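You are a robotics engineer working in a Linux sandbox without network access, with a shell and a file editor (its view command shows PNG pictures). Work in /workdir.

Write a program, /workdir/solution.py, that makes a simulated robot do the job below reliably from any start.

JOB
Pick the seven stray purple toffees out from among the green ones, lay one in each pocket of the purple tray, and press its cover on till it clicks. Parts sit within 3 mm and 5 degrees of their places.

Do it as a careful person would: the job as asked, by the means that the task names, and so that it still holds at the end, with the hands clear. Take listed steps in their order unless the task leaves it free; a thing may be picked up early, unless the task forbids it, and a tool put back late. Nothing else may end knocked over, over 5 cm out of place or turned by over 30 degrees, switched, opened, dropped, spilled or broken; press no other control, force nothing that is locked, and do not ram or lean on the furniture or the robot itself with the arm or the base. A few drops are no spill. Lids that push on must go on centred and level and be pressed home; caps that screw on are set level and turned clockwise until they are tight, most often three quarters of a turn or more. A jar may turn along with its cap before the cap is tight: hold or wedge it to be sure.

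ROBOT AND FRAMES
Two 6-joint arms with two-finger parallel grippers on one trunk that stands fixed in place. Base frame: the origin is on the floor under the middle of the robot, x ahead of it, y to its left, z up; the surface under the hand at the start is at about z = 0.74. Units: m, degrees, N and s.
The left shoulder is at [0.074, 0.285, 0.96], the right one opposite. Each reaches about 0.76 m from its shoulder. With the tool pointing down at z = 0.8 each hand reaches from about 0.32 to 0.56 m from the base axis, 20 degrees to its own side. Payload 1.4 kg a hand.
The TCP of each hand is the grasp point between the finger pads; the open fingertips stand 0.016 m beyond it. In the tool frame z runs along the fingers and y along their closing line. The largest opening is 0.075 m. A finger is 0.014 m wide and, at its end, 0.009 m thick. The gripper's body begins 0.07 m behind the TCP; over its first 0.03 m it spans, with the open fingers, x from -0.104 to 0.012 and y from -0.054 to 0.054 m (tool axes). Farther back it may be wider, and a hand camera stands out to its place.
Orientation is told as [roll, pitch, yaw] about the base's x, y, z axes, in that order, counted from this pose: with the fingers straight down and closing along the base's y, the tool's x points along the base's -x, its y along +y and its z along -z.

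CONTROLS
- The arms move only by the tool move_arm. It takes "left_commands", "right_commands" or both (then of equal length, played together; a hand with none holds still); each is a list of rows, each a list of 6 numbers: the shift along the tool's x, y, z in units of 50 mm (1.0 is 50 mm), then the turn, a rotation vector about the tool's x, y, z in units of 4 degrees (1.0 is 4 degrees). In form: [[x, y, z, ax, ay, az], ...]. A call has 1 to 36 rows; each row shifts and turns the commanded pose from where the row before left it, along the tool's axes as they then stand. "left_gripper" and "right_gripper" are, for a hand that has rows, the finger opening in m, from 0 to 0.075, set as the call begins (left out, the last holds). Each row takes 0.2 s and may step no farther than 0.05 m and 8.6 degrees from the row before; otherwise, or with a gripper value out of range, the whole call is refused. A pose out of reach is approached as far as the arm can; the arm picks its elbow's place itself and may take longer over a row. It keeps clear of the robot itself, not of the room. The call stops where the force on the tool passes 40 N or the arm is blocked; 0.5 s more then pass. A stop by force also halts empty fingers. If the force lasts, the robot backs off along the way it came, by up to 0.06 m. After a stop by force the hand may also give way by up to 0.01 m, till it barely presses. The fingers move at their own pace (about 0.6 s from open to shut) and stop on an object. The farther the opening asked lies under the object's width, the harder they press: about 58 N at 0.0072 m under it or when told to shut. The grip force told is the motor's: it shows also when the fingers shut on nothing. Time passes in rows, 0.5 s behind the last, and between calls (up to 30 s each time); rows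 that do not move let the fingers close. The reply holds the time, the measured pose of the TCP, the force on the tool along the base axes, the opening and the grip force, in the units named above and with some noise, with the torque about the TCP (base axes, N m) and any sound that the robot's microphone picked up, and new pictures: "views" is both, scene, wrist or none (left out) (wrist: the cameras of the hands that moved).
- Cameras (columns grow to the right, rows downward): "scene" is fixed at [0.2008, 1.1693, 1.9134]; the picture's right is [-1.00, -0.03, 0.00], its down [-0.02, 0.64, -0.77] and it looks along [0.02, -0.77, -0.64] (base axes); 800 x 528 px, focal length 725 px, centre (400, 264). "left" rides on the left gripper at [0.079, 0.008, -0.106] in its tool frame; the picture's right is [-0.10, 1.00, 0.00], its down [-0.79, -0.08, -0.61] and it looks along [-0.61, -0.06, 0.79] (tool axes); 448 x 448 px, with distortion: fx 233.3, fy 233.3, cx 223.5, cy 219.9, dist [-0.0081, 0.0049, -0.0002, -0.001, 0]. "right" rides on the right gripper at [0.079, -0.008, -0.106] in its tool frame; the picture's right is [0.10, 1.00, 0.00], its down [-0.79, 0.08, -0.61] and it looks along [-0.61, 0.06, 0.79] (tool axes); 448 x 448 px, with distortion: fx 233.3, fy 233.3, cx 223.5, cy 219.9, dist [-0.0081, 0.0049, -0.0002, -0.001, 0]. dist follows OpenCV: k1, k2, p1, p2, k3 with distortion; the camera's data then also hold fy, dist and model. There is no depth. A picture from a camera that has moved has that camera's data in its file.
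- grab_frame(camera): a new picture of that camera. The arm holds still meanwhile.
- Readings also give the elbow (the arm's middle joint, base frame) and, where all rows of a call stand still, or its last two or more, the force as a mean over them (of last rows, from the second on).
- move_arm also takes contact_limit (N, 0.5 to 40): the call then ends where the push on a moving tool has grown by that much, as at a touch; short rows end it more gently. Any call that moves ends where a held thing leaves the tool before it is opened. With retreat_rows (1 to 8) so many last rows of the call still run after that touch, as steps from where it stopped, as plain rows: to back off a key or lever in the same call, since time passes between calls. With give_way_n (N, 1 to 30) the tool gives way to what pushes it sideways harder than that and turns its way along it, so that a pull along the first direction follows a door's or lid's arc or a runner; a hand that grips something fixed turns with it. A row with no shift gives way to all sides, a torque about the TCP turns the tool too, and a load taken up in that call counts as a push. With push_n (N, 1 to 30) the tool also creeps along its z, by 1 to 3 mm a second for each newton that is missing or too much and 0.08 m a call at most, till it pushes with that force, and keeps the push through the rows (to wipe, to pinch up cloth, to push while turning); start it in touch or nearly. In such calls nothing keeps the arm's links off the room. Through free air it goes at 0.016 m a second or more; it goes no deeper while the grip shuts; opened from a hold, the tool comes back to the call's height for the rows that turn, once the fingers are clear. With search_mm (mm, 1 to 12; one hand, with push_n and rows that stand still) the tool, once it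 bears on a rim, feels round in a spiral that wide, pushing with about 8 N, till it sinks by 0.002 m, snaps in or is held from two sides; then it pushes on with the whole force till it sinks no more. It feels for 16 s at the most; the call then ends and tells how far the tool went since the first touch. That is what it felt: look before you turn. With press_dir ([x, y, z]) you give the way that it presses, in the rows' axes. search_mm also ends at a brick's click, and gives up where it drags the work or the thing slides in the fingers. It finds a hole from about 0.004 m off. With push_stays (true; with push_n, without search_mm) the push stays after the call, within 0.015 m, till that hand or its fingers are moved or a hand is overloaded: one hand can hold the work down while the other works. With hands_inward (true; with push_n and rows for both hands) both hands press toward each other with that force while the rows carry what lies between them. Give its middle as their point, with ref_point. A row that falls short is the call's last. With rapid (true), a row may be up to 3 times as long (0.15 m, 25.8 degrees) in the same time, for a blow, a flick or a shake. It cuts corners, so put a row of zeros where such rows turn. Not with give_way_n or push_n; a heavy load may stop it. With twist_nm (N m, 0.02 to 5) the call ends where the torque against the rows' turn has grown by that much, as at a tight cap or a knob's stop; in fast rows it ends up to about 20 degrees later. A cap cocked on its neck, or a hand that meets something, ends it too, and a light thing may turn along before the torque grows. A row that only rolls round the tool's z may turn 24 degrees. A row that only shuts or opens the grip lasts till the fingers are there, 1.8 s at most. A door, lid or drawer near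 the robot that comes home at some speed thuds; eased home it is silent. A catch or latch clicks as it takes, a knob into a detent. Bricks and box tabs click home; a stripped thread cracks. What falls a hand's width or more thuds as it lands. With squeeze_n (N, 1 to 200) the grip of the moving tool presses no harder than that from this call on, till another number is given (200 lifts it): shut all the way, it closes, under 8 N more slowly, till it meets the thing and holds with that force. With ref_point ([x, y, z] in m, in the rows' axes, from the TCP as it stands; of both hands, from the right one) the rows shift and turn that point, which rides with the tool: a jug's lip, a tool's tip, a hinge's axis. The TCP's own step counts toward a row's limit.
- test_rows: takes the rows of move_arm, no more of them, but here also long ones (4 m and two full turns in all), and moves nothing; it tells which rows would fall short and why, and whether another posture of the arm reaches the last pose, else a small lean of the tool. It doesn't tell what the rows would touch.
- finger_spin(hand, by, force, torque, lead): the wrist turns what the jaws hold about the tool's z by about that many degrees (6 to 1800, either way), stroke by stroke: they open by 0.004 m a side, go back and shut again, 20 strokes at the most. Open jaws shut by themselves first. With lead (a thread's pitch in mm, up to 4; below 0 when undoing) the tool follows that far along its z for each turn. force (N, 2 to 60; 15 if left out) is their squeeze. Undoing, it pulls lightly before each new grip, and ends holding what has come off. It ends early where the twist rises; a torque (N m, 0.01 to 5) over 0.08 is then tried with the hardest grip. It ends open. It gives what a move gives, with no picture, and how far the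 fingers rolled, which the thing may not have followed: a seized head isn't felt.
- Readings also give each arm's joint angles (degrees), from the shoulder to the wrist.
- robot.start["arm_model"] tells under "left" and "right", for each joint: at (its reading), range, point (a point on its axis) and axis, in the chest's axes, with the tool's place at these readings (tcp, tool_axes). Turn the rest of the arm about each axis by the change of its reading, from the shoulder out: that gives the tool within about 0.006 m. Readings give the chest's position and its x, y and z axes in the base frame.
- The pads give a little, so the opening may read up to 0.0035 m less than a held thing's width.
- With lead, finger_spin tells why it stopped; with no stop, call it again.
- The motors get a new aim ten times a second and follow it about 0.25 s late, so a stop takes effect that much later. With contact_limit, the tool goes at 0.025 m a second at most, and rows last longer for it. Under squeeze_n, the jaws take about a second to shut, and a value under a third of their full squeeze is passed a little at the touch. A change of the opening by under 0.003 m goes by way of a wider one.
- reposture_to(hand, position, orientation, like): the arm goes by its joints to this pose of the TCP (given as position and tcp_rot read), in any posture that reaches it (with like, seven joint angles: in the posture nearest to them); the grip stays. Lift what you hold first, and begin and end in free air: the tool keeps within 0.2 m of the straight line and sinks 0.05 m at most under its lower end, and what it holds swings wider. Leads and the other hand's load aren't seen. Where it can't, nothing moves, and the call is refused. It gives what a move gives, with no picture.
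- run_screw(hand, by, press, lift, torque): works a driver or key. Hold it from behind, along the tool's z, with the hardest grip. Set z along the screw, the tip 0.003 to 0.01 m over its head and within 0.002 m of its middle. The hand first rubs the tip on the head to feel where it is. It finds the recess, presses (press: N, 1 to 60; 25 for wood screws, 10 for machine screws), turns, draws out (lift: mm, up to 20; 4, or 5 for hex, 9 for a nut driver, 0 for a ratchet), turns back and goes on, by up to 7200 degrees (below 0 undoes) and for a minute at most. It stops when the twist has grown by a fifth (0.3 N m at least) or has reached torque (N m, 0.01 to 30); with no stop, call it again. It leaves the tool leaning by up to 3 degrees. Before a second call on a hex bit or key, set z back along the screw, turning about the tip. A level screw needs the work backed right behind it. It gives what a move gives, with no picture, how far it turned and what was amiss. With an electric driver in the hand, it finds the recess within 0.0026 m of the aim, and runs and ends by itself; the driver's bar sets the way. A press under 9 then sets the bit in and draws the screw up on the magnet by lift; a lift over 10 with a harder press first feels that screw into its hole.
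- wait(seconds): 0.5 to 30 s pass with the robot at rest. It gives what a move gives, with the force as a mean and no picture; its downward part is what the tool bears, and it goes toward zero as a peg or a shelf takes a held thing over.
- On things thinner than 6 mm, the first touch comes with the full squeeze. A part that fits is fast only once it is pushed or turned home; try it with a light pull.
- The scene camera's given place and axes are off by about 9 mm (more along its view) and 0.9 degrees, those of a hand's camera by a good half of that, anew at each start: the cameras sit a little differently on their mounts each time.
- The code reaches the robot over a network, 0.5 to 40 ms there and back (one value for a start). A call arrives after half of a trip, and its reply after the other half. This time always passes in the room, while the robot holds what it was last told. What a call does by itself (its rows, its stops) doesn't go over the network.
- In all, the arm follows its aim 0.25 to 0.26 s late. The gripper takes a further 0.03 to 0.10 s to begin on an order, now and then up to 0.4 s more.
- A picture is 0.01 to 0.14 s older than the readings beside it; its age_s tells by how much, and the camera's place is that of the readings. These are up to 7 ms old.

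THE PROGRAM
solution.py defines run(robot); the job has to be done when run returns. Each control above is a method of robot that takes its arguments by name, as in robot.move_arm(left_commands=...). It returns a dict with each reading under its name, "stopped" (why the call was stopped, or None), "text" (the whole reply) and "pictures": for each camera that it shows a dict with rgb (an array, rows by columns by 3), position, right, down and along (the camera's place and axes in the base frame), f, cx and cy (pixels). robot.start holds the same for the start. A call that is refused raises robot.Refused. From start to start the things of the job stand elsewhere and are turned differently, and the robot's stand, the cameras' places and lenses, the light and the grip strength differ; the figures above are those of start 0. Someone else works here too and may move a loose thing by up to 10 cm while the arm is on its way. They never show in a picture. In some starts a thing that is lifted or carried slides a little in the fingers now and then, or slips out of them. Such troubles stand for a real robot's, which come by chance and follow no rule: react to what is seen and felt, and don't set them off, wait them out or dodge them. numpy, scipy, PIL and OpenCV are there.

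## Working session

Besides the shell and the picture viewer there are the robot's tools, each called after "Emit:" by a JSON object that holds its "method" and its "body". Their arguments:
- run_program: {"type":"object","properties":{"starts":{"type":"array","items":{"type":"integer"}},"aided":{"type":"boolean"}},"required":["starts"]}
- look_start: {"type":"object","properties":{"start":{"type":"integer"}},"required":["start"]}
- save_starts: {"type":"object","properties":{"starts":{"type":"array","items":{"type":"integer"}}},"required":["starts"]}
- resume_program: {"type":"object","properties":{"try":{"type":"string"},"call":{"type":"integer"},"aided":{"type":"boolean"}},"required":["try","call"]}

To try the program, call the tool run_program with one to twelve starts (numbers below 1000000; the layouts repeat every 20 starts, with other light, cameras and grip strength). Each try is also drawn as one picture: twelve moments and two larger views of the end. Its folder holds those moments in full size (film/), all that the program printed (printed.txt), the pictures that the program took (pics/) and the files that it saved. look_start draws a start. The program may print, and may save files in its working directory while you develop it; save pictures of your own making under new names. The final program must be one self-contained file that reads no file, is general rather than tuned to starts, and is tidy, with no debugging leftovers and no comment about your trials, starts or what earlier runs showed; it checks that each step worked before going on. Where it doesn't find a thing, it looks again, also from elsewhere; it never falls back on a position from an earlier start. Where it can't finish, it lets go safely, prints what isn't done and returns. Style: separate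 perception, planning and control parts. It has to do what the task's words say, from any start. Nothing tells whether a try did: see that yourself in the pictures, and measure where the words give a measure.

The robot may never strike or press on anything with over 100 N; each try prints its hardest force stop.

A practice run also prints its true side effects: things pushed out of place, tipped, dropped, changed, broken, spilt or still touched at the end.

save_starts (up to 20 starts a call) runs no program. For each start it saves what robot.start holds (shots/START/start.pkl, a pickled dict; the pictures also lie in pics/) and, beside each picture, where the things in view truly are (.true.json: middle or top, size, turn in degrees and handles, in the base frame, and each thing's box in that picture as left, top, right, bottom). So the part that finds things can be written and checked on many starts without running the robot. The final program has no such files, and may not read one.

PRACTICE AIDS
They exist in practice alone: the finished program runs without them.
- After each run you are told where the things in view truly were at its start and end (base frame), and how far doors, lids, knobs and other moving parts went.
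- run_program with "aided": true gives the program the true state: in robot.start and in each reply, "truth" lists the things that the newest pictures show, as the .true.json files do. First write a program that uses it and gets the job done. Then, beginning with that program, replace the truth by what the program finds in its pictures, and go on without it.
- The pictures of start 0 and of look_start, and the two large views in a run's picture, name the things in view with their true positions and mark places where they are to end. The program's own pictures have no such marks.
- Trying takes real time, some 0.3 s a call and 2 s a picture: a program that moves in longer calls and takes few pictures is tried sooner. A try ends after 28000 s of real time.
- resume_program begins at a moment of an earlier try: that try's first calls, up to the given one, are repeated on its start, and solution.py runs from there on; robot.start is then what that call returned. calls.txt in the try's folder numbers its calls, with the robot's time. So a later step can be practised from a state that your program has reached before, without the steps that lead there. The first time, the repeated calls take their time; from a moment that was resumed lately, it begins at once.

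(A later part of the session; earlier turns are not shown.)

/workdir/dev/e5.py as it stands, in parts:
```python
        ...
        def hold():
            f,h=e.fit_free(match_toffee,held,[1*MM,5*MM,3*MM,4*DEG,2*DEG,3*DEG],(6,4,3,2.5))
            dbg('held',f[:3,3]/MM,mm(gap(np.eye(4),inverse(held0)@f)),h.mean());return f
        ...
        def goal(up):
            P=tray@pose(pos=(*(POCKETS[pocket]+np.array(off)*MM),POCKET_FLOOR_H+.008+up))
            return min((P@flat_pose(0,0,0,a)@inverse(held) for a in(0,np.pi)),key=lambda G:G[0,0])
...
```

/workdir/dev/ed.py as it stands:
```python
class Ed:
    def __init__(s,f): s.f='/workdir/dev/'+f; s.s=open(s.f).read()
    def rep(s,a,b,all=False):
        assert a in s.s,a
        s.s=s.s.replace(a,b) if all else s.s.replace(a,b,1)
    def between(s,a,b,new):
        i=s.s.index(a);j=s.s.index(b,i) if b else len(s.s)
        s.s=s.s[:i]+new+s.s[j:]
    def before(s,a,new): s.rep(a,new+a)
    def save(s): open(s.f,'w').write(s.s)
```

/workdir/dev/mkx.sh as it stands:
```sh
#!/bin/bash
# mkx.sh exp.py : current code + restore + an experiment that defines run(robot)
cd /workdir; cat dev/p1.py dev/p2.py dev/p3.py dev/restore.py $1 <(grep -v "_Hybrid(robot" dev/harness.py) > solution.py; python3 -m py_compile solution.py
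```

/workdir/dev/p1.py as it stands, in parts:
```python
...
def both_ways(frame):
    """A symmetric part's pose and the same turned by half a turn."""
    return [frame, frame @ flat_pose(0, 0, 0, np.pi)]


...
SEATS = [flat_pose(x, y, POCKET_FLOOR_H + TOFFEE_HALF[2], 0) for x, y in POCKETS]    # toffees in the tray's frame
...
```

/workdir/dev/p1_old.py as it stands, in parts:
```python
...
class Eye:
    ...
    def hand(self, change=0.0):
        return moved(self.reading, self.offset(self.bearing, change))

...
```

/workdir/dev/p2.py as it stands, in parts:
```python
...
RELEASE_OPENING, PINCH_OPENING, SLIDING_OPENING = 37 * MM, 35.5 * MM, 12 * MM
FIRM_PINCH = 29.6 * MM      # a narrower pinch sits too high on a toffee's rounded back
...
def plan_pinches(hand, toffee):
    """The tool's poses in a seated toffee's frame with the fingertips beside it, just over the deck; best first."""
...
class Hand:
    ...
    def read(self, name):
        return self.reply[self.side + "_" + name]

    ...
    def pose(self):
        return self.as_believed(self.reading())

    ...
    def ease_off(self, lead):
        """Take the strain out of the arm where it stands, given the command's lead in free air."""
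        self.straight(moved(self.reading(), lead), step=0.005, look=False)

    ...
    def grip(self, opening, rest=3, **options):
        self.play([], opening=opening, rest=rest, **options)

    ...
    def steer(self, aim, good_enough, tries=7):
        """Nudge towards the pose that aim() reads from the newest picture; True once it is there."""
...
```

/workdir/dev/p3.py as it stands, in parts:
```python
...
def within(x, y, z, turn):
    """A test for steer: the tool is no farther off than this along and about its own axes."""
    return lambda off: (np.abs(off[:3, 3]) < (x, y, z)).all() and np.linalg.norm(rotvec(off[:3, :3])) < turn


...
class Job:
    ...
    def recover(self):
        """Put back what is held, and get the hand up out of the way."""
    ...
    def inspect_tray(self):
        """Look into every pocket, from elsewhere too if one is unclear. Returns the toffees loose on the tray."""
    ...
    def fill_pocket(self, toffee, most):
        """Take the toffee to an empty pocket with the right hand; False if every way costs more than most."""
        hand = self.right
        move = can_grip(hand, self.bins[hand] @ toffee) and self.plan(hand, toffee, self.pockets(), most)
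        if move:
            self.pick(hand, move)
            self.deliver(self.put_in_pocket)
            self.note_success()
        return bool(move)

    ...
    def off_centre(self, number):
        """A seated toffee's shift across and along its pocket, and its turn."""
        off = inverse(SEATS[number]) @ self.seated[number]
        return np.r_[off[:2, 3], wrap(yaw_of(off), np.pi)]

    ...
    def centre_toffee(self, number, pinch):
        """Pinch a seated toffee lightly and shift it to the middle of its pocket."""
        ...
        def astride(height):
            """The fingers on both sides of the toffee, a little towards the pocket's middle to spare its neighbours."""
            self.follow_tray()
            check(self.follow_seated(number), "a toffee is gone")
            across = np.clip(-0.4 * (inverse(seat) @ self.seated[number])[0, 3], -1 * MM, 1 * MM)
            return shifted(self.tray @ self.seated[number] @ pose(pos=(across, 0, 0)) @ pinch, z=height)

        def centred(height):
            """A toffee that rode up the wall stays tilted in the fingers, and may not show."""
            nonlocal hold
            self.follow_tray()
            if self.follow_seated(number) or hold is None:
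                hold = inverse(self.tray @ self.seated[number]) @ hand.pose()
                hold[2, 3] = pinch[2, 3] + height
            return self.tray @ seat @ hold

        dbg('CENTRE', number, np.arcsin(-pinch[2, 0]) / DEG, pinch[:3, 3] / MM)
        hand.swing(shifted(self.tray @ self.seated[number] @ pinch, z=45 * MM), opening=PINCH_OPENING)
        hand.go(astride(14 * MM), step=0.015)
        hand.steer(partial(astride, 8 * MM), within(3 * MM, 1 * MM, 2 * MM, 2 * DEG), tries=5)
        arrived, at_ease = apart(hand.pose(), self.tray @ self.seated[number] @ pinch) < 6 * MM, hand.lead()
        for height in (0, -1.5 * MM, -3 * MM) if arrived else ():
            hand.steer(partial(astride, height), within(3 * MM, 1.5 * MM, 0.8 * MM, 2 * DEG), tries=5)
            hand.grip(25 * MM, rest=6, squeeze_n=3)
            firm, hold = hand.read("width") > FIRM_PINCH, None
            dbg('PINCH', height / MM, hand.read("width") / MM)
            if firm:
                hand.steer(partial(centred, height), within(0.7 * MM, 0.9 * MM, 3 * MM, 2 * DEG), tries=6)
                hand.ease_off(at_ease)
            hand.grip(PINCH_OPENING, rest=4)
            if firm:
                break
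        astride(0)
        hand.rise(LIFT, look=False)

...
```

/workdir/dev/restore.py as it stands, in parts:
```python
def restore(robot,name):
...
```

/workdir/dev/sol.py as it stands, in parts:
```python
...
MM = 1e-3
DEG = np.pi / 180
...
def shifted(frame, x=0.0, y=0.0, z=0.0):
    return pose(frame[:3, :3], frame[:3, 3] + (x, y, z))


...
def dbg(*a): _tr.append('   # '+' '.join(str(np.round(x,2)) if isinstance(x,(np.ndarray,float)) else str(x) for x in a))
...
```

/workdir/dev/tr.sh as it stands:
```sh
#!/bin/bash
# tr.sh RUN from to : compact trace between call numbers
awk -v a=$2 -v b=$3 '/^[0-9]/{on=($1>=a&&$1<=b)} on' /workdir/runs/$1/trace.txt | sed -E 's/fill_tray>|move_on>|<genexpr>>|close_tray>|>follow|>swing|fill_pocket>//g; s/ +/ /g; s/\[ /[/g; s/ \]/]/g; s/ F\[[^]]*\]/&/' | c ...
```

```bash
cd /workdir; grep -n "centre_toffees" runs/049_start153/trace.txt | head -3 | cut -c1-150; bash dev/tr.sh 049_start153 505 546 200 | grep -v "level\|# print\|# toffee"
```

```text
869:500 731.5 persist>centre_toffees>inspect_tray>look_at>swing r [0.3183, -0.2733, 0.8594] [1.5, 17.7, 4.7] F[0.6, 0.8, 1.0] w0.0047 g0.0  
897:502 739.9 persist>centre_toffees>centre_toffee>swing r [0.2536, -0.3559, 0.8196] [2.4, 7.1, 13.8] F[1.4, 0.1, -0.2] w0.036 g0.1  
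898:503 740.7 persist>centre_toffees>centre_toffee>swing r [0.2536, -0.3559, 0.8196] [2.4, 7.1, 13.8] F[0.2, -0.4, -0.4] w0.036 g0.0  
505 744.6 persist>centre_toffees>centre_toffee>go r [0.2537, -0.3546, 0.7869] [1.7, 7.1, 14.1] F[-0.4, -0.3, -0.8] w0.036 g0.1 
 # OFFSET 3 [1.75 1.5 0.]
 # steer [0.4 0.3 -6.84 -0.33 0.02 -0.41]
507 748.2 persist>centre_toffees>centre_toffee>steer>nudge r [0.2533, -0.3544, 0.7798] [1.3, 7.5, 13.9] F[1.5, -0.2, 1.1] w0.036 g0.0 
 # OFFSET 3 [1.75 1.5 0.]
 # steer [0.67 -0.07 0.46 0.24 -0.28 -0.23]
 # OFFSET 3 [1.75 1.5 0.]
 # steer [0.67 -0.08 -7.56 0.25 -0.28 -0.23]
509 751.0 persist>centre_toffees>centre_toffee>steer>nudge r [0.2543, -0.3549, 0.7728] [1.2, 7.2, 13.6] F[-0.3, 1.2, 0.6] w0.036 g0.2 
510 751.8 persist>centre_toffees>centre_toffee>steer>nudge r [0.2543, -0.3549, 0.7728] [1.2, 7.2, 13.6] F[0.0, -0.7, 0.2] w0.036 g0.0 
 # OFFSET 3 [1.75 1.5 0.]
 # steer [-0.52 -0.28 -0.68 0.31 0.02 -0.1]
512 755.5 persist>centre_toffees>centre_toffee>grip r [0.2543, -0.3545, 0.773] [1.2, 7.3, 13.7] F[-0.6, 0.8, 1.8] w0.0297 g4.5 
 # PINCH 0.0 29.7
 # OFFSET 3 [1.5 1.75 -0.75]
 # steer [-2.06 1.07 -0.92 -0. 0. 0.75]
514 757.7 persist>centre_toffees>centre_toffee>steer>nudge r [0.2546, -0.3544, 0.7727] [1.1, 7.1, 13.9] F[1.7, 0.2, 3.0] w0.0296 g3.9 
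 # OFFSET 3 [1.75 1.5 -0.75]
 # steer [-1.88 1.36 -0.89 0. -0. 0.75]
516 759.8 persist>centre_toffees>centre_toffee>steer>nudge r [0.2545, -0.3538, 0.7728] [0.8, 6.9, 14.4] F[0.8, -0.7, 0.8] w0.0294 g4.1 
 # OFFSET 3 [1.25 1.75 0.]
 # steer [-1.99 0.8 -0.92 -0. -0. -0.]
518 762.0 persist>centre_toffees>centre_toffee>steer>nudge r [0.2543, -0.3537, 0.7726] [0.7, 6.9, 14.6] F[1.2, -1.1, 5.2] w0.0294 g3.4 
 # OFFSET 3 [1.25 1.5 0.75]
 # steer [-1.74 0.85 -0.84 -0. -0. -0.75]
520 764.2 persist>centre_toffees>centre_toffee>steer>nudge r [0.2535, -0.3539, 0.7727] [0.7, 6.8, 14.4] F[1.5, -0.9, 3.7] w0.0294 g3.3 
 # OFFSET 3 [1.25 1.25 0.75]
 # steer [-1.49 0.91 -0.73 0. -0. -0.75]
522 766.6 persist>centre_toffees>centre_toffee>steer>nudge r [0.2536, -0.3536, 0.7724] [0.5, 6.5, 14.0] F[1.8, 0.1, 5.5] w0.0294 g3.5 
 # OFFSET 3 [1. 1. 0.]
 # steer [-1.2 0.74 -0.7 0. 0. -0.]
524 768.9 persist>centre_toffees>centre_toffee>steer>nudge r [0.2535, -0.3534, 0.7722] [0.4, 6.4, 13.9] F[1.6, 0.0, 6.8] w0.0294 g4.5 
 # OFFSET 3 [1. 0.75 0.]
 # steer [-0.96 0.8 -0.63 0. 0. -0.]
526 771.7 persist>centre_toffees>centre_toffee>grip r [0.2524, -0.353, 0.7713] [0.5, 6.8, 13.7] F[2.1, -0.3, 5.9] w0.0356 g0.0 
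 # OFFSET 3 [0.75 0.5 0.75]
527 773.8 persist>centre_toffees>centre_toffee>rise r [0.2451, -0.3505, 0.8333] [0.8, 7.6, 13.6] F[-0.3, -0.5, -1.6] w0.0356 g0.0 
 # CENTRE 1 -10.0 [0. 1.74 15.8]
530 776.5 persist>centre_toffees>centre_toffee r [0.2337, -0.2695, 0.8173] [0.4, 12.7, 13.0] F[-2.2, -1.0, 0.2] w0.0356 g0.0 
 # OFFSET 1 [1. 1.5 0.75]
532 780.4 persist>centre_toffees>centre_toffee>go r [0.2339, -0.2691, 0.7895] [0.9, 12.9, 14.0] F[-0.1, -1.0, 0.8] w0.0356 g0.2 
 # OFFSET 1 [1.25 1.5 -0.75]
 # steer [0.49 -0.13 -7.36 0.4 0.11 -1.09]
534 783.8 persist>centre_toffees>centre_toffee>steer>nudge r [0.235, -0.2682, 0.782] [1.6, 12.7, 13.6] F[0.0, 0.6, 1.0] w0.0356 g0.0 
 # OFFSET 1 [1.25 1.5 0.]
 # steer [-0.37 -1.7 0.32 -0.16 0. -0.14]
536 786.0 persist>centre_toffees>centre_toffee>steer>nudge r [0.2342, -0.2692, 0.7817] [1.5, 12.9, 13.3] F[0.4, -0.3, 0.5] w0.0356 g0.1 
 # OFFSET 1 [1. 1.5 -0.75]
 # steer [0.53 -0.85 0.55 -0.01 -0.18 -0.58]
 # OFFSET 1 [1. 1.5 -0.75]
 # steer [0.53 -0.86 -7.44 -0. -0.19 -0.57]
538 789.0 persist>centre_toffees>centre_toffee>steer>nudge r [0.2349, -0.2703, 0.7751] [1.5, 12.7, 13.0] F[-0.4, 0.6, 1.1] w0.0356 g0.0 
 # OFFSET 1 [1. 1.75 -0.75]
 # steer [-0.43 0.28 -0.7 -0.01 -0.08 -0.27]
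540 792.9 persist>centre_toffees>centre_toffee>grip r [0.2346, -0.2706, 0.7765] [1.8, 12.9, 12.8] F[-0.6, 0.6, 2.9] w0.0259 g2.6 
 # PINCH 0.0 25.9
542 795.2 persist>centre_toffees>centre_toffee>grip r [0.2345, -0.2704, 0.7764] [1.8, 12.9, 12.8] F[-0.7, -0.1, 1.0] w0.035 g0.0 
 # OFFSET 1 [0.5 1.25 0.]
 # steer [-0.2 0.81 -3.57 -0.29 -0.34 0.75]
544 797.5 persist>centre_toffees>centre_toffee>steer>nudge r [0.2345, -0.2702, 0.773] [1.4, 12.7, 13.2] F[0.3, -0.4, 2.7] w0.035 g0.1 
 # OFFSET 1 [0.5 1.25 0.]
 # steer [-0.48 0.89 -0.22 0.12 -0.11 0.51]
546 800.8 persist>centre_toffees>centre_toffee>grip r [0.2345, -0.2704, 0.7728] [1.2, 12.8, 13.2] F[0.0, -0.6, 2.5] w0.0307 g5.1 
 # PINCH -1.5 30.7
 # OFFSET 1 [1.5 1.25 0.]
 # steer [-1.56 1.17 -0.22 -0. -0. -0.]
```

```bash
cd /workdir/dev; python3 - <<'E'
from ed import Ed
e=Ed('p3.py')
e.rep('''        def centred(height):
''','''        def centred(level):
''')
e.rep('''                hold[2, 3] = pinch[2, 3] + height
            return self.tray @ seat @ hold
''','''            goal = self.tray @ seat @ hold
            return shifted(goal, z=level - goal[2, 3])
''')
e.rep("hand.steer(partial(centred, height), within(0.7 * MM, 0.9 * MM, 3 * MM, 2 * DEG), tries=6)","hand.steer(partial(centred, hand.pose()[2, 3]), within(0.7 * MM, 0.9 * MM, 3 * MM, 2 * DEG), tries=6)")
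e.save()
E
cd ..; python3 dev/snap.py 049_start153 499; ls tmp/snap*; cat > dev/e53.py <<'E'

def show(job,w): print(w,{n:np.round(job.off_centre(n)/[MM,MM,DEG],1).tolist() for n in sorted(job.seated)},sorted(job.empty))
def run(robot):
    name,rounds=eval(open('/workdir/tmp/opt.txt').read())
    job=restore(robot,name)
    job.inspect_tray(); show(job,'first')
    for turn,ns in enumerate(rounds):
        for n in ns:
            if n not in job.seated: continue
            p=plan_pinches(job.right,job.tray@job.seated[n])[:3]
            if p:
                try: job.centre_toffee(n,p[turn%len(p)])
                except Setback as e: print(n,e); job.recover()
        job.inspect_tray(); show(job,f'round {turn} call {len(robot.log)-1}')
E
echo "'049_start153_499',[[3,1,5,0,2,4,6]]" > tmp/opt.txt; bash dev/mkx.sh dev/e53.py
```

```text
tmp/snap_035_start127_158.pkl
tmp/snap_035_start127_274.pkl
tmp/snap_035_start127_280.pkl
tmp/snap_049_start153_499.pkl
```

Emit:
{"method": "resume_program", "body": {"try": "049_start153", "call": 499}}

```text
start 153: the program ran to its end; ended at 941 s after 187 calls; force stops 0; side effects: none; picture: runs/050_start153/film.png
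truly, at the start (base frame, m): tasting tray middle [0.246, -0.289, 0.747], turned -77.0 degrees; purple toffee middle [0.188, 0.124, 0.752], turned 177.0 degrees; purple toffee middle [0.195, -0.023, 0.752], turned 173.0 degrees; purple toffee middle [0.278, 0.172, 0.752], turned -6.0 degrees; purple toffee middle [0.272, 0.072, 0.752], turned 139.0 degrees; purple toffee middle [0.287, -0.065, 0.752], turned -78.0 degrees; purple toffee middle [0.349, 0.133, 0.752], turned 14.0 degrees; purple toffee middle [0.374, 0.021, 0.752], turned -172.0 degrees; tray cover middle [0.506, -0.282, 0.765], turned -42.0 degrees; green toffee middle [0.295, 0.025, 0.752], turned 98.0 degrees; green toffee middle [0.286, -0.012, 0.752], turned -82.0 degrees; low sweet bin middle [0.282, 0.052, 0.765], turned -85.0 degrees; green toffee middle [0.211, 0.025, 0.752], turned -101.0 degrees; green toffee middle [0.349, 0.079, 0.752], turned -72.0 degrees; green toffee middle [0.193, 0.073, 0.752], turned 82.0 degrees; green toffee middle [0.263, 0.123, 0.752], turned -91.0 degrees
truly, at the end (base frame, m): tasting tray middle [0.276, -0.282, 0.747], turned -77.0 degrees; purple toffee middle [0.312, -0.272, 0.754], turned 103.0 degrees; purple toffee middle [0.246, -0.311, 0.754], turned 103.0 degrees; purple toffee middle [0.321, -0.318, 0.754], turned 102.0 degrees; purple toffee middle [0.301, -0.232, 0.754], turned 102.0 degrees; purple toffee middle [0.235, -0.267, 0.754], turned -77.0 degrees; purple toffee middle [0.226, -0.226, 0.754], turned 102.0 degrees; purple toffee middle [0.257, -0.355, 0.754], turned 103.0 degrees; tray cover middle [0.506, -0.282, 0.765], turned -42.0 degrees; stand post middle [0.293, 0.375, 0.795], turned -90.0 degrees; lollipop sign middle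 [0.385, 0.34, 0.807], turned -90.0 degrees; stand post middle [0.293, 0.305, 0.795], turned -90.0 degrees; green toffee middle [0.238, -0.081, 0.752], turned 104.0 degrees; green toffee middle [0.403, -0.073, 0.752], turned -89.0 degrees; parts holder middle [0.338, 0.34, 0.75], turned -90.0 degrees; green toffee middle [0.405, -0.032, 0.752], turned 103.0 degrees
first {0: [-1.0, -5.5, -1.5], 1: [1.5, -0.7, -0.0], 2: [1.2, 1.0, 1.5], 3: [1.0, -0.5, 0.8], 4: [-0.5, -1.5, -0.0], 5: [-2.0, -6.2, 1.5], 6: [0.7, -1.8, 0.8]} []
round 0 call 187 {0: [0.5, -1.2, -0.7], 1: [-1.5, -1.0, 0.8], 2: [0.2, 0.0, 1.5], 3: [0.7, 1.3, 0.8], 4: [0.3, -0.5, 0.0], 5: [-2.0, 1.0, 1.5], 6: [0.5, -0.0, -0.7]} []
```

```bash
cd /workdir; head -40 runs/050_start153/trace.txt | cut -c1-200; bash dev/tr.sh 049_start153 496 502 200
```

```text
2 728.3 inspect_tray>look_at>swing r [0.3181, -0.2734, 0.8599] [1.3, 17.7, 4.6] F[0.8, 0.5, -0.5] w0.0047 g0.1  
   # level match_tray 1 [ 274.36 -283.51  740.  ] -77.07 188 370 [-1.23 -2.58 -4.58] True
   # print [-1.  -5.5 -1.5] 0.92
   # OFFSET 0 [-1.  -5.5 -1.5]
   # print [ 1.5  -0.75  0.  ] 0.92
   # OFFSET 1 [ 1.5  -0.75 -0.  ]
   # print [1.25 1.   1.5 ] 0.9
   # OFFSET 2 [1.25 1.   1.5 ]
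   # print [ 1.   -0.5   0.75] 0.89
   # OFFSET 3 [ 1.   -0.5   0.75]
   # print [-0.5 -1.5  0. ] 0.95
   # OFFSET 4 [-0.5 -1.5 -0. ]
   # print [-2.   -6.25  1.5 ] 0.96
   # OFFSET 5 [-2.   -6.25  1.5 ]
   # print [ 0.75 -1.75  0.75] 0.94
   # OFFSET 6 [ 0.75 -1.75  0.75]
   # POCKETS [] [0, 1, 2, 3, 4, 5, 6] []
   # toffee [ 253.93 -356.42  758.99] 102.57 0.72 None
   # toffee [ 235.2  -271.62  771.91] 101.94 0.72 None
   # toffee [ 219.34 -227.41  756.95] 102.8 0.72 None
   # toffee [ 315.4  -315.5   775.65] 102.89 0.72 None
   # print [ 0.25 -1.5   1.5 ] 0.94
   # toffee [ 297.91 -234.23  765.73] 102.29 0.53 [ 297.78 -232.96  758.    103.5 ]
   # toffee [ 301.79 -275.2   755.81] 102.88 1.0 None
   # print [0.   0.5  2.25] 0.88
   # toffee [ 248.22 -312.41  764.82] 103.09 0.64 [ 245.87 -313.62  758.    104.25]
   # CENTRE 3 -5.0 [ 0.    0.87 15.36]
4 733.3 centre_toffee>swing r [0.2532, -0.3568, 0.8199] [2.4, 7.1, 13.7] F[1.7, 0.3, 0.1] w0.0357 g0.0  
5 734.1 centre_toffee>swing r [0.2532, -0.3568, 0.8199] [2.4, 7.1, 13.7] F[0.7, -0.1, -0.4] w0.0357 g0.0  
   # level match_tray 1 [ 273.36 -281.63  740.  ] -76.75 125 370 [-0.24 -2.67 -2.46] True
   # print [0.75 0.   0.75] 0.96
   # OFFSET 3 [ 0.75 -0.    0.75]
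7 737.0 centre_toffee>go r [0.2539, -0.355, 0.7873] [1.9, 7.4, 14.3] F[-0.2, 0.0, 0.9] w0.0357 g0.0  
8 737.7 centre_toffee>go r [0.2539, -0.3549, 0.7873] [1.9, 7.4, 14.3] F[-1.0, -1.1, 0.0] w0.0357 g0.0  
   # level match_tray 1 [ 273.05 -280.54  740.  ] -76.61 112 370 [-0.13 -2.65 -2.63] True
   # print [ 1.   -0.25  0.75] 0.95
   # OFFSET 3 [ 1.   -0.25  0.75]
   # steer [ 0.11  1.08 -7.11 -0.39 -0.28  0.04]
10 740.2 centre_toffee>steer>nudge r [0.2533, -0.3534, 0.7801] [1.5, 7.1, 14.3] F[-0.2, -0.7, 0.6] w0.0357 g0.0  
   # level match_tray 1 [ 272.87 -280.67  740.  ] -76.62 107 370 [-0.2  -2.7  -2.49] True
497 724.7 persist>inspect_tray>look_at r [0.3183, -0.2727, 0.8593] [1.5, 17.7, 4.7] F[0.8, 0.3, 0.1] w0.0047 g0.1 
498 725.5 persist>inspect_tray>look_at r [0.3183, -0.2727, 0.8593] [1.5, 17.7, 4.7] F[1.2, 0.0, 0.9] w0.0047 g0.0 
 # level match_tray 1 [272.09 -284.16 740.] -76.91 186 370 [-1.32 -2.45 -4.44] True
 # print [-1. 1.25 0.] 0.94
 # OFFSET 0 [-1. 1.25 -0.]
 # print [1.5 1. -1.5] 0.93
 # OFFSET 1 [1.5 1. -1.5]
 # print [0.5 0.25 0.75] 0.9
 # OFFSET 2 [0.5 0.25 0.75]
 # print [1.5 1.25 0.75] 0.9
 # OFFSET 3 [1.5 1.25 0.75]
 # print [0.5 -0.5 1.5] 0.95
 # OFFSET 4 [0.5 -0.5 1.5]
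 # print [-2. 1.75 0.75] 0.95
 # OFFSET 5 [-2. 1.75 0.75]
 # print [1. 0.25 1.5] 0.95
 # OFFSET 6 [1. 0.25 1.5]
 # POCKETS [] [0, 1, 2, 3, 4, 5, 6] []
 # toffee [317.32 -318.86 762.86] 103.99 0.89 None
 # toffee [255.85 -355.96 761.93] 103.17 0.83 None
 # toffee [234.85 -272.6 776.75] 102.58 0.78 None
 # toffee [242.94 -311.64 773.19] 103.56 0.83 None
 # toffee [308.41 -274. 760.17] 102.6 0.78 None
 # print [-1.25 0.5 0.75] 0.92
 # toffee [225.27 -227.68 761.12] 102.61 0.56 [223.86 -227.49 758. 102.75]
 # print [0.25 1.75 2.25] 0.95
 # toffee [296.45 -236.72 772.37] 103.02 0.58 [296.33 -234.28 758. 104.25]
500 731.5 persist>centre_toffees>inspect_tray>look_at r [0.3183, -0.2733, 0.8594] [1.5, 17.7, 4.7] F[0.6, 0.8, 1.0] w0.0047 g0.0 
 # level match_tray 1 [272.11 -284.35 740.] -76.87 190 370 [-1.3 -2.43 -4.58] True
 # print [-1. 1.25 0.75] 0.92
 # OFFSET 0 [-1. 1.25 0.75]
 # print [1.5 1. -0.75] 0.92
 # OFFSET 1 [1.5 1. -0.75]
 # print [0.5 0.25 0.75] 0.89
 # OFFSET 2 [0.5 0.25 0.75]
 # print [1.75 1.25 0.75] 0.9
 # OFFSET 3 [1.75 1.25 0.75]
 # print [0.5 -0.75 0.75] 0.96
 # OFFSET 4 [0.5 -0.75 0.75]
 # print [-1.75 1.75 0.75] 0.95
 # OFFSET 5 [-1.75 1.75 0.75]
 # print [1. 0.25 2.25] 0.95
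 # OFFSET 6 [1. 0.25 2.25]
 # POCKETS [] [0, 1, 2, 3, 4, 5, 6] []
 # toffee [317.4 -319.26 762.15] 103.83 0.83 None
 # toffee [255.97 -356.26 761.78] 103.34 0.81 None
 # toffee [235. -272.87 777.22] 102.56 0.75 None
 # print [-1.25 0.75 0.75] 0.91
 # toffee [224.57 -227.29 758.98] 102.61 0.58 [223.64 -227.73 758. 102.75]
 # toffee [308.51 -274.03 759.85] 102.66 0.75 None
 # print [-0.25 -2.75 0.75] 0.88
 # toffee [243.05 -312.02 773.12] 103.87 0.69 [242.85 -314.03 758. 102.75]
 # print [0. 1.75 2.25] 0.95
 # toffee [296.64 -236.73 771.86] 102.82 0.64 [296.4 -234.72 758. 104.25]
 # CENTRE 3 -5.0 [0. 0.87 15.36]
502 739.9 persist>centre_toffees>centre_toffee r [0.2536, -0.3559, 0.8196] [2.4, 7.1, 13.8] F[1.4, 0.1, -0.2] w0.036 g0.1 
```

```bash
cd /workdir; bash dev/tr.sh 050_start153 1 190 150 | grep -v "level\|# print\|# toffee\|# steer" | awk '/OFFSET/{o=$0; next} /^[0-9]/{if($0~/grip|ease|rise/){print o; print}; next} {print}' | sed 's/centre_toffee>//' | cut -c1-120
```

```text
 # POCKETS [] [0, 1, 2, 3, 4, 5, 6] []
 # CENTRE 3 -5.0 [0. 0.87 15.36]
 # OFFSET 3 [1. -0.25 0.]
18 749.8 grip r [0.2561, -0.3551, 0.772] [1.3, 7.0, 12.6] F[0.7, 0.2, 2.0] w0.0302 g3.7 
 # PINCH 0.0 30.2
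 # OFFSET 3 [-0. 0.25 0.]
25 756.6 ease_off r [0.2566, -0.3528, 0.7722] [0.9, 7.1, 12.7] F[-0.2, 0.1, 0.9] w0.0303 g3.1 
 # OFFSET 3 [-0. 0.25 0.]
28 760.5 grip r [0.2567, -0.353, 0.7713] [0.6, 7.2, 12.6] F[0.1, -0.7, 0.8] w0.0349 g0.0 
 # OFFSET 3 [-0.5 0.5 -0.75]
29 762.3 rise r [0.2569, -0.3535, 0.8339] [0.7, 7.3, 12.4] F[-0.3, 0.0, -1.3] w0.0349 g0.0 
 # CENTRE 1 -10.0 [0. 1.74 15.8]
 # OFFSET 1 [0.75 -0.5 0.75]
41 776.8 grip r [0.2353, -0.2697, 0.7728] [1.4, 12.7, 13.4] F[-0.1, 0.8, 0.4] w0.0307 g6.0 
 # PINCH 0.0 30.7
 # OFFSET 1 [0.5 -0.5 0.75]
46 781.7 ease_off r [0.2354, -0.2689, 0.7729] [1.4, 12.7, 12.9] F[-1.0, 0.6, 3.4] w0.0307 g5.8 
 # OFFSET 1 [0.5 -0.5 0.75]
49 785.5 grip r [0.2369, -0.2669, 0.7731] [1.8, 12.5, 12.8] F[0.1, 0.5, 5.3] w0.0356 g0.0 
 # OFFSET 1 [0.5 -0.5 -0.75]
50 787.3 rise r [0.2348, -0.2682, 0.8349] [1.8, 12.9, 12.8] F[1.0, 0.7, -0.5] w0.0357 g0.1 
 # CENTRE 5 -5.0 [0. 0.87 15.36]
 # OFFSET 5 [-2. -6. 1.5]
68 807.6 grip r [0.304, -0.2735, 0.7721] [1.2, 7.2, 14.8] F[-0.1, 0.0, 0.3] w0.0306 g4.8 
 # PINCH 0.0 30.6
 # OFFSET 5 [0. 0.25 0.]
75 814.6 ease_off r [0.3103, -0.2734, 0.7724] [1.4, 7.3, 12.1] F[-1.5, -0.4, -0.9] w0.0306 g5.9 
 # OFFSET 5 [0. 0.25 0.]
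78 817.6 grip r [0.3101, -0.2737, 0.7731] [1.4, 7.2, 11.9] F[0.0, -0.2, -0.4] w0.036 g0.1 
 # OFFSET 5 [-0. 0.25 -1.5]
79 819.4 rise r [0.311, -0.2738, 0.8362] [1.4, 7.3, 11.9] F[1.8, 0.4, -1.7] w0.036 g0.0 
 # CENTRE 0 -15.0 [0. 0.59 16.13]
 # OFFSET 0 [-0.25 -4. 0.]
95 838.0 grip r [0.2208, -0.2261, 0.779] [1.1, 18.8, 13.2] F[0.3, -0.9, 1.5] w0.0251 g1.9 
 # PINCH 0.0 25.1
 # OFFSET 0 [-0.25 -4. 0.]
97 840.3 grip r [0.2208, -0.226, 0.7789] [1.1, 18.8, 13.2] F[0.4, -0.3, 0.3] w0.0349 g0.0 
 # OFFSET 0 [-0.75 -4.75 0.75]
101 845.5 grip r [0.2197, -0.2257, 0.7744] [1.1, 18.1, 13.1] F[0.6, 0.9, 2.4] w0.0305 g7.2 
 # PINCH -1.5 30.5
 # OFFSET 0 [0.5 -0.5 0.]
107 851.1 ease_off r [0.2243, -0.2261, 0.7746] [1.2, 18.3, 12.9] F[1.0, 1.2, 1.4] w0.0305 g6.5 
 # OFFSET 0 [0.5 -0.5 0.]
110 854.0 grip r [0.2246, -0.2269, 0.7745] [1.2, 18.4, 12.8] F[-0.3, -0.2, -0.2] w0.0356 g0.0 
 # OFFSET 0 [0.75 -1. -0.75]
111 855.7 rise r [0.2231, -0.2279, 0.8354] [1.3, 18.6, 12.9] F[-0.1, -0.4, -1.5] w0.0356 g0.0 
 # CENTRE 2 -5.0 [0. 0.87 15.36]
 # OFFSET 2 [1.75 2. 0.]
125 872.2 grip r [0.2446, -0.3119, 0.7715] [1.2, 7.4, 14.1] F[-0.3, 1.0, 0.7] w0.0307 g5.9 
 # PINCH 0.0 30.7
 # OFFSET 2 [0. 0.25 0.]
132 879.1 ease_off r [0.2431, -0.3111, 0.7713] [0.8, 7.0, 13.6] F[0.5, -0.6, 2.0] w0.0307 g6.0 
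 # OFFSET 2 [0. 0.25 0.]
135 882.2 grip r [0.2428, -0.3113, 0.7715] [1.0, 6.8, 13.5] F[1.1, 0.3, 2.1] w0.0355 g0.1 
 # OFFSET 2 [-0.25 0.25 0.]
136 883.9 rise r [0.2409, -0.3109, 0.8336] [1.1, 6.9, 13.6] F[0.0, -0.1, -3.7] w0.0355 g0.0 
 # CENTRE 4 -5.0 [0. 0.87 15.36]
 # OFFSET 4 [0.5 -1.5 -0.]
149 899.5 grip r [0.2986, -0.2329, 0.7718] [1.4, 7.7, 13.1] F[-0.5, 0.1, 1.8] w0.0308 g6.7 
 # PINCH 0.0 30.8
 # OFFSET 4 [0.25 -0.5 0.]
158 908.1 ease_off r [0.2997, -0.2327, 0.772] [1.6, 7.7, 13.3] F[1.6, 0.2, 2.0] w0.0308 g6.5 
 # OFFSET 4 [0.25 -0.5 0.]
161 911.1 grip r [0.2992, -0.231, 0.7722] [1.9, 7.8, 13.2] F[1.4, 1.1, 0.3] w0.0354 g0.1 
 # OFFSET 4 [0.5 -0.5 0.]
162 912.9 rise r [0.2972, -0.2319, 0.834] [1.9, 8.1, 13.4] F[1.1, 1.3, -1.7] w0.0354 g0.0 
 # CENTRE 6 -5.0 [0. 0.87 15.36]
 # OFFSET 6 [1.25 -1.75 0.75]
175 928.4 grip r [0.317, -0.3176, 0.7719] [1.3, 7.6, 13.6] F[-0.2, -0.1, 1.0] w0.0307 g6.0 
 # PINCH 0.0 30.7
 # OFFSET 6 [0.5 -0. 0.]
180 933.4 ease_off r [0.3191, -0.3177, 0.7718] [1.2, 7.7, 12.7] F[1.2, -0.1, 1.1] w0.0307 g6.6 
 # OFFSET 6 [0.5 -0. 0.]
183 936.5 grip r [0.3192, -0.318, 0.7719] [1.1, 7.6, 12.7] F[0.7, 0.3, 0.6] w0.0353 g0.0 
 # OFFSET 6 [0.5 -0. -0.75]
184 938.2 rise r [0.3186, -0.319, 0.8319] [1.2, 7.8, 12.6] F[-1.1, 1.0, -0.1] w0.0353 g0.0 
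 # POCKETS [] [0, 1, 2, 3, 4, 5, 6] []
```

```bash
cd /workdir/dev; grep -n "PINCH_OPENING\s*=\|FIRM_PINCH\s*=" -B3 -A3 p2.py p1.py | head -30; python3 - <<'E'
from ed import Ed
e=Ed('p3.py')
e.between('''            firm, hold = hand.read''','''        astride(0)
''','''            dbg('PINCH', height / MM, hand.read("width") / MM)
            if hand.read("width") > FIRM_PINCH:
                hand.steer(partial(centred, hand.pose()[2, 3]), within(0.7 * MM, 0.9 * MM, 3 * MM, 2 * DEG), tries=6)
                hand.ease_off(at_ease)
                hand.grip(hand.read("width") + 3.3 * MM, rest=4)
                break
            hand.grip(PINCH_OPENING, rest=4)
''')
e.rep('''        hand = self.right
        seat = max(both_ways(SEATS[number])''','''        hand, hold = self.right, None
        seat = max(both_ways(SEATS[number])''')
e.save()
E
sed -n '/def centre_toffee(/,/def slide_back/p' p3.py; cd ..; echo "'049_start153_499',[[3,1,5,0,2,4,6],[1,2,5,4,3]]" > tmp/opt.txt; bash dev/mkx.sh dev/e53.py
```

```text
p2.py-8-CAMERA_TO_BASE = 99 * MM    # how near a hand's camera may come to the axis of its arm's base
p2.py-9-LEAST_ELBOW = 38 * DEG      # a straighter arm swings, and misjudges forces
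p2.py-10-RELEASE_OPENING, PINCH_OPENING, SLIDING_OPENING = 37 * MM, 35.5 * MM, 12 * MM
p2.py:11:FIRM_PINCH = 29.6 * MM      # a narrower pinch sits too high on a toffee's rounded back
p2.py-12-HOOK_SLACK = 11 * MM        # how far short of an edge the fingers come down to draw it
p2.py-13-LONGEST_TRAY_DRAW, LONGEST_BIN_DRAW = 32 * MM, 37 * MM      # how far they may be drawn out from under the plate
p2.py-14-
    def centre_toffee(self, number, pinch):
        """Pinch a seated toffee lightly and shift it to the middle of its pocket."""
        hand, hold = self.right, None
        seat = max(both_ways(SEATS[number]), key=lambda way: way[:3, 0] @ self.seated[number][:3, 0])

        def astride(height):
            """The fingers on both sides of the toffee, a little towards the pocket's middle to spare its neighbours."""
            self.follow_tray()
            check(self.follow_seated(number), "a toffee is gone")
            across = np.clip(-0.4 * (inverse(seat) @ self.seated[number])[0, 3], -1 * MM, 1 * MM)
            return shifted(self.tray @ self.seated[number] @ pose(pos=(across, 0, 0)) @ pinch, z=height)

        def centred(level):
            """A toffee that rode up the wall stays tilted in the fingers, and may not show."""
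            nonlocal hold
            self.follow_tray()
            if self.follow_seated(number) or hold is None:
                hold = inverse(self.tray @ self.seated[number]) @ hand.pose()
            goal = self.tray @ seat @ hold
            return shifted(goal, z=level - goal[2, 3])

        dbg('CENTRE', number, np.arcsin(-pinch[2, 0]) / DEG, pinch[:3, 3] / MM)
        hand.swing(shifted(self.tray @ self.seated[number] @ pinch, z=45 * MM), opening=PINCH_OPENING)
        hand.go(astride(14 * MM), step=0.015)
        hand.steer(partial(astride, 8 * MM), within(3 * MM, 1 * MM, 2 * MM, 2 * DEG), tries=5)
        arrived, at_ease = apart(hand.pose(), self.tray @ self.seated[number] @ pinch) < 6 * MM, hand.lead()
        for height in (0, -1.5 * MM, -3 * MM) if arrived else ():
            hand.steer(partial(astride, height), within(3 * MM, 1.5 * MM, 0.8 * MM, 2 * DEG), tries=5)
            hand.grip(25 * MM, rest=6, squeeze_n=3)
            dbg('PINCH', height / MM, hand.read("width") / MM)
            if hand.read("width") > FIRM_PINCH:
                hand.steer(partial(centred, hand.pose()[2, 3]), within(0.7 * MM, 0.9 * MM, 3 * MM, 2 * DEG), tries=6)
                hand.ease_off(at_ease)
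                hand.grip(hand.read("width") + 3.3 * MM, rest=4)
                break
            hand.grip(PINCH_OPENING, rest=4)
        astride(0)
        hand.rise(LIFT, look=False)

    def slide_back(self, number, pinch):
```

Emit:
{"method": "resume_program", "body": {"try": "049_start153", "call": 499}}

```text
start 153: the program ran to its end; ended at 1102 s after 319 calls; force stops 0; side effects: none; picture: runs/051_start153/film.png
truly, at the start (base frame, m): tasting tray middle [0.246, -0.289, 0.747], turned -77.0 degrees; purple toffee middle [0.188, 0.124, 0.752], turned 177.0 degrees; purple toffee middle [0.195, -0.023, 0.752], turned 173.0 degrees; purple toffee middle [0.278, 0.172, 0.752], turned -6.0 degrees; purple toffee middle [0.272, 0.072, 0.752], turned 139.0 degrees; purple toffee middle [0.287, -0.065, 0.752], turned -78.0 degrees; purple toffee middle [0.349, 0.133, 0.752], turned 14.0 degrees; purple toffee middle [0.374, 0.021, 0.752], turned -172.0 degrees; tray cover middle [0.506, -0.282, 0.765], turned -42.0 degrees; green toffee middle [0.295, 0.025, 0.752], turned 98.0 degrees; green toffee middle [0.286, -0.012, 0.752], turned -82.0 degrees; low sweet bin middle [0.282, 0.052, 0.765], turned -85.0 degrees; green toffee middle [0.211, 0.025, 0.752], turned -101.0 degrees; green toffee middle [0.349, 0.079, 0.752], turned -72.0 degrees; green toffee middle [0.193, 0.073, 0.752], turned 82.0 degrees; green toffee middle [0.263, 0.123, 0.752], turned -91.0 degrees
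truly, at the end (base frame, m): tasting tray middle [0.277, -0.282, 0.747], turned -77.0 degrees; purple toffee middle [0.312, -0.275, 0.754], turned 101.0 degrees; purple toffee middle [0.246, -0.312, 0.754], turned 102.0 degrees; purple toffee middle [0.321, -0.319, 0.754], turned 103.0 degrees; purple toffee middle [0.301, -0.232, 0.754], turned 102.0 degrees; purple toffee middle [0.237, -0.268, 0.754], turned -78.0 degrees; purple toffee middle [0.227, -0.228, 0.754], turned 103.0 degrees; purple toffee middle [0.255, -0.355, 0.754], turned 103.0 degrees; tray cover middle [0.506, -0.282, 0.765], turned -42.0 degrees; stand post middle [0.293, 0.375, 0.795], turned -90.0 degrees; lollipop sign middle [0.385, 0.34, 0.807], turned -90.0 degrees; stand post middle [0.293, 0.305, 0.795], turned -90.0 degrees; green toffee middle [0.238, -0.081, 0.752], turned 104.0 degrees; green toffee middle [0.403, -0.073, 0.752], turned -89.0 degrees; parts holder middle [0.338, 0.34, 0.75], turned -90.0 degrees; green toffee middle [0.405, -0.032, 0.752], turned 103.0 degrees
first {0: [-1.0, -5.5, -1.5], 1: [1.8, -0.7, 0.0], 2: [1.2, 1.0, 0.7], 3: [1.0, -0.5, 0.0], 4: [-0.5, -1.5, 0.7], 5: [-2.0, -6.2, 1.5], 6: [0.7, -1.7, 0.0]} []
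round 0 call 178 {0: [-0.2, -1.0, -0.8], 1: [2.0, -1.0, 1.5], 2: [0.5, -0.2, 1.5], 3: [1.5, -0.5, -1.5], 4: [0.0, -0.3, 0.8], 5: [-0.5, -1.0, 1.5], 6: [0.7, -0.5, -0.8]} []
round 1 call 319 {0: [1.8, -0.5, 0.0], 1: [-0.2, 0.0, 0.0], 2: [0.5, -0.2, -0.8], 3: [0.2, -0.8, 0.7], 4: [0.0, -0.7, 0.7], 5: [0.0, 0.3, -0.8], 6: [1.7, -0.3, 0.7]} []
```

```bash
cd /workdir; bash dev/tr.sh 051_start153 1 400 150 | grep -v "level\|# print\|# toffee\|# steer" | awk '/OFFSET/{o=$0; next} /^[0-9]/{if($0~/grip|ease/){print o; print}; if($0~/rise/) print o; next} {print}' | sed 's/centre_toffee>//' | cut -c1-120
```

```text
 # POCKETS [] [0, 1, 2, 3, 4, 5, 6] []
 # CENTRE 3 -5.0 [0. 0.87 15.36]
 # OFFSET 3 [1. -0.25 0.]
15 748.2 grip r [0.2542, -0.3541, 0.7712] [1.3, 7.2, 13.5] F[0.3, -0.5, 1.0] w0.0307 g6.4 
 # PINCH 0.0 30.7
 # OFFSET 3 [0.75 -0.25 0.]
16 749.4 ease_off r [0.2542, -0.3544, 0.7713] [1.3, 7.3, 13.5] F[-1.0, -0.1, 0.7] w0.0308 g6.2 
 # OFFSET 3 [0.75 -0.25 0.]
19 752.3 grip r [0.2554, -0.3557, 0.7713] [0.7, 7.1, 13.5] F[0.9, -1.4, 1.6] w0.0339 g0.0 
 # OFFSET 3 [1.75 -0.25 0.]
 # CENTRE 1 -10.0 [0. 1.74 15.8]
 # OFFSET 1 [0.75 -0.5 0.75]
37 774.3 grip r [0.2342, -0.2686, 0.7739] [1.5, 12.6, 14.0] F[0.5, 0.1, 1.3] w0.0297 g4.6 
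 # PINCH 0.0 29.7
 # OFFSET 1 [-0.75 0. 0.75]
40 777.4 ease_off r [0.2345, -0.2686, 0.7735] [1.6, 12.5, 13.5] F[1.1, 0.5, 2.7] w0.0302 g4.6 
 # OFFSET 1 [-0.75 0. 0.75]
43 780.2 grip r [0.2337, -0.269, 0.7729] [1.5, 12.2, 13.4] F[0.7, -0.3, 0.0] w0.033 g0.1 
 # OFFSET 1 [-0.25 -0.25 0.75]
 # CENTRE 5 -5.0 [0. 0.87 15.36]
 # OFFSET 5 [-2.25 -6. 1.5]
55 795.9 grip r [0.3061, -0.2756, 0.7721] [1.4, 6.9, 14.6] F[1.4, 0.5, 1.7] w0.0299 g6.4 
 # PINCH 0.0 29.9
 # OFFSET 5 [0.75 -0.75 0.75]
70 810.0 ease_off r [0.311, -0.2778, 0.7729] [1.1, 7.7, 11.4] F[1.3, 0.3, -0.1] w0.0293 g3.6 
 # OFFSET 5 [0.75 -0.75 0.75]
73 812.9 grip r [0.3112, -0.2775, 0.7727] [1.0, 7.7, 11.5] F[-0.5, -0.3, -0.6] w0.0324 g0.1 
 # OFFSET 5 [1.5 -1.25 0.75]
 # CENTRE 0 -15.0 [0. 0.59 16.13]
 # OFFSET 0 [-1.25 -5.25 2.25]
86 830.0 grip r [0.2186, -0.226, 0.7765] [1.3, 18.3, 15.6] F[0.3, -0.5, 0.5] w0.0288 g2.4 
 # PINCH 0.0 28.8
 # OFFSET 0 [-1.25 -5.25 2.25]
88 832.1 grip r [0.2184, -0.2257, 0.7765] [1.3, 18.3, 15.7] F[-0.3, -0.5, 0.8] w0.036 g0.0 
 # OFFSET 0 [-1.75 -5.25 1.5]
92 837.5 grip r [0.2189, -0.2265, 0.7746] [1.1, 18.3, 15.2] F[-0.6, 0.3, 0.8] w0.0309 g6.0 
 # PINCH -1.5 30.9
 # OFFSET 0 [-0.25 0. 0.]
95 840.6 ease_off r [0.2238, -0.2263, 0.7745] [1.0, 18.0, 14.4] F[0.4, -0.4, 0.3] w0.0309 g5.3 
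 # OFFSET 0 [-0.25 0. 0.]
98 845.2 grip r [0.2233, -0.2263, 0.7744] [1.2, 18.1, 14.5] F[0.4, -0.5, -0.1] w0.0336 g0.1 
 # OFFSET 0 [0. -1. -0.75]
 # CENTRE 2 -5.0 [0. 0.87 15.36]
 # OFFSET 2 [-0.5 -1.75 0.]
117 867.0 grip r [0.2421, -0.3115, 0.7718] [1.7, 7.6, 13.9] F[1.0, 0.7, 1.9] w0.0309 g4.6 
 # PINCH 0.0 30.9
 # OFFSET 2 [-0.25 0.25 0.]
122 872.1 ease_off r [0.2434, -0.3114, 0.7718] [1.6, 7.6, 13.8] F[0.1, 0.5, 2.5] w0.0309 g4.4 
 # OFFSET 2 [-0.25 0.25 0.]
125 874.9 grip r [0.2436, -0.3115, 0.7717] [1.6, 7.6, 13.7] F[0.4, 0.0, 0.3] w0.0337 g0.2 
 # OFFSET 2 [0. 0. 0.]
 # CENTRE 4 -5.0 [0. 0.87 15.36]
 # OFFSET 4 [-0.75 -1.5 0.]
137 890.4 grip r [0.2983, -0.2325, 0.7719] [1.5, 7.9, 13.2] F[-0.3, -0.8, 0.6] w0.0308 g5.3 
 # PINCH 0.0 30.8
 # OFFSET 4 [-0.25 -0.25 0.]
150 902.9 ease_off r [0.3001, -0.2321, 0.7721] [1.5, 8.6, 13.1] F[1.8, -0.2, 2.3] w0.0308 g4.7 
 # OFFSET 4 [-0.25 -0.25 0.]
153 905.7 grip r [0.2997, -0.2321, 0.7721] [1.5, 8.7, 12.9] F[-0.1, -0.6, 2.1] w0.0339 g0.2 
 # OFFSET 4 [-0.25 -0.25 -0.75]
 # CENTRE 6 -5.0 [0. 0.87 15.36]
 # OFFSET 6 [1. -1.75 0.]
166 921.9 grip r [0.3189, -0.3177, 0.7719] [1.5, 7.6, 14.7] F[-1.0, 0.1, 1.8] w0.0301 g4.1 
 # PINCH 0.0 30.1
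 # OFFSET 6 [0.25 -0.5 0.75]
169 924.9 ease_off r [0.3198, -0.3184, 0.7724] [1.4, 7.6, 14.1] F[-1.2, 0.5, 1.3] w0.0301 g4.2 
 # OFFSET 6 [0.25 -0.5 0.75]
172 928.7 grip r [0.3214, -0.3184, 0.7715] [1.4, 7.5, 14.4] F[0.6, -0.7, -0.3] w0.0332 g0.0 
 # OFFSET 6 [0.75 -0.25 -0.75]
 # POCKETS [] [0, 1, 2, 3, 4, 5, 6] []
 # CENTRE 1 -10.0 [0. 1.74 15.8]
 # OFFSET 1 [1.75 -0.75 0.]
188 951.2 grip r [0.2344, -0.2689, 0.7742] [1.0, 12.6, 14.0] F[0.6, -0.1, 2.1] w0.0296 g6.1 
 # PINCH 0.0 29.6
 # OFFSET 1 [1.75 -0.75 0.]
190 953.5 grip r [0.2338, -0.269, 0.7733] [1.0, 12.7, 14.1] F[-0.3, -0.4, 0.6] w0.0355 g0.0 
 # OFFSET 1 [0.25 -0.75 0.75]
192 956.8 grip r [0.2338, -0.2691, 0.7733] [1.0, 12.7, 14.1] F[0.1, 0.1, 0.4] w0.0308 g5.5 
 # PINCH -1.5 30.8
 # OFFSET 1 [-0.5 0.5 -0.75]
199 963.7 ease_off r [0.2354, -0.2679, 0.7731] [0.6, 12.1, 12.9] F[3.5, -0.1, -0.5] w0.0308 g6.5 
 # OFFSET 1 [-0.5 0.5 -0.75]
203 967.3 grip r [0.2345, -0.2683, 0.7733] [0.6, 12.3, 12.9] F[1.2, -1.2, 0.7] w0.0337 g0.1 
 # OFFSET 1 [-0.5 0.25 -0.75]
 # CENTRE 2 -10.0 [0. 1.74 15.8]
 # OFFSET 2 [1.75 0. 0.]
218 985.4 grip r [0.2456, -0.3123, 0.7745] [1.0, 12.4, 13.7] F[0.1, -0.6, 2.0] w0.0282 g3.4 
 # PINCH 0.0 28.2
 # OFFSET 2 [1.75 0. 0.]
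220 987.7 grip r [0.2455, -0.3122, 0.7739] [1.0, 12.4, 13.6] F[-0.5, 0.0, 0.1] w0.0353 g0.1 
 # OFFSET 2 [1.75 0. 0.]
224 992.7 grip r [0.2445, -0.3118, 0.7728] [1.3, 12.7, 13.5] F[-0.6, 0.0, 1.6] w0.0306 g6.4 
 # PINCH -1.5 30.6
 # OFFSET 2 [0.5 -0.25 0.75]
227 995.9 ease_off r [0.2443, -0.312, 0.7727] [1.1, 12.8, 13.0] F[-2.3, 0.0, 2.1] w0.0306 g5.5 
 # OFFSET 2 [0.5 -0.25 0.75]
230 998.7 grip r [0.2443, -0.3117, 0.7728] [1.2, 12.8, 13.1] F[-0.3, 0.2, 0.5] w0.0339 g0.1 
 # OFFSET 2 [0.5 -0.25 0.]
 # CENTRE 5 -10.0 [0. 1.74 15.8]
 # OFFSET 5 [-0.5 -1. 0.75]
245 1016.8 grip r [0.3088, -0.2751, 0.7731] [1.3, 12.4, 13.9] F[-0.3, 0.3, -0.3] w0.0306 g5.7 
 # PINCH 0.0 30.6
 # OFFSET 5 [-0.25 0.25 0.]
250 1021.9 ease_off r [0.3101, -0.2751, 0.7731] [1.1, 12.3, 13.1] F[0.2, 0.6, 1.8] w0.0306 g6.0 
 # OFFSET 5 [-0.25 0.25 0.]
253 1025.0 grip r [0.3094, -0.2748, 0.7731] [1.2, 12.4, 13.0] F[0.8, 0.5, -0.4] w0.0334 g0.1 
 # OFFSET 5 [-0.25 0.25 0.]
 # CENTRE 4 -10.0 [0. 1.74 15.8]
 # OFFSET 4 [0. -1.5 1.5]
266 1042.0 grip r [0.2988, -0.2322, 0.7748] [1.1, 12.2, 14.9] F[-0.1, -0.1, 2.9] w0.0291 g4.0 
 # PINCH 0.0 29.1
 # OFFSET 4 [0. -1.5 1.5]
268 1044.3 grip r [0.2987, -0.2322, 0.7747] [1.1, 12.3, 14.9] F[-1.4, 0.1, 1.4] w0.0357 g0.1 
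 # OFFSET 4 [-0.25 -1.5 1.5]
272 1049.5 grip r [0.2989, -0.2319, 0.7731] [1.2, 12.6, 14.9] F[-1.0, -0.5, 2.5] w0.0308 g5.0 
 # PINCH -1.5 30.8
 # OFFSET 4 [0.25 -0.5 0.]
281 1058.2 ease_off r [0.2999, -0.2322, 0.7733] [1.1, 12.8, 12.9] F[1.8, 0.8, 1.4] w0.0308 g4.9 
 # OFFSET 4 [0.25 -0.5 0.]
284 1061.1 grip r [0.2998, -0.2325, 0.7733] [1.1, 12.9, 12.9] F[1.4, -0.2, 1.0] w0.0335 g0.0 
 # OFFSET 4 [0.25 -0.75 0.]
 # CENTRE 3 -10.0 [0. 1.74 15.8]
 # OFFSET 3 [2. -0.25 0.]
299 1080.1 grip r [0.255, -0.3556, 0.7743] [1.2, 12.5, 14.2] F[0.3, 0.5, 2.1] w0.0281 g5.2 
 # PINCH 0.0 28.1
 # OFFSET 3 [2. -0.25 0.]
301 1082.5 grip r [0.2553, -0.3553, 0.7738] [1.1, 12.4, 14.3] F[1.0, -1.2, 0.1] w0.0362 g0.1 
 # OFFSET 3 [1.75 -0.5 0.75]
305 1087.6 grip r [0.2546, -0.3552, 0.7735] [1.1, 12.4, 13.9] F[-0.2, 1.2, 0.3] w0.0299 g6.1 
 # PINCH -1.5 29.9
 # OFFSET 3 [0.5 -0.25 0.]
312 1094.4 ease_off r [0.2545, -0.3541, 0.7734] [1.0, 12.4, 14.1] F[2.1, -0.5, 0.3] w0.0299 g5.7 
 # OFFSET 3 [0.5 -0.25 0.]
315 1097.2 grip r [0.2544, -0.3543, 0.7734] [1.0, 12.5, 14.0] F[-0.9, 0.5, 0.4] w0.033 g0.1 
 # OFFSET 3 [0.25 -0.5 0.75]
 # POCKETS [] [0, 1, 2, 3, 4, 5, 6] []
```

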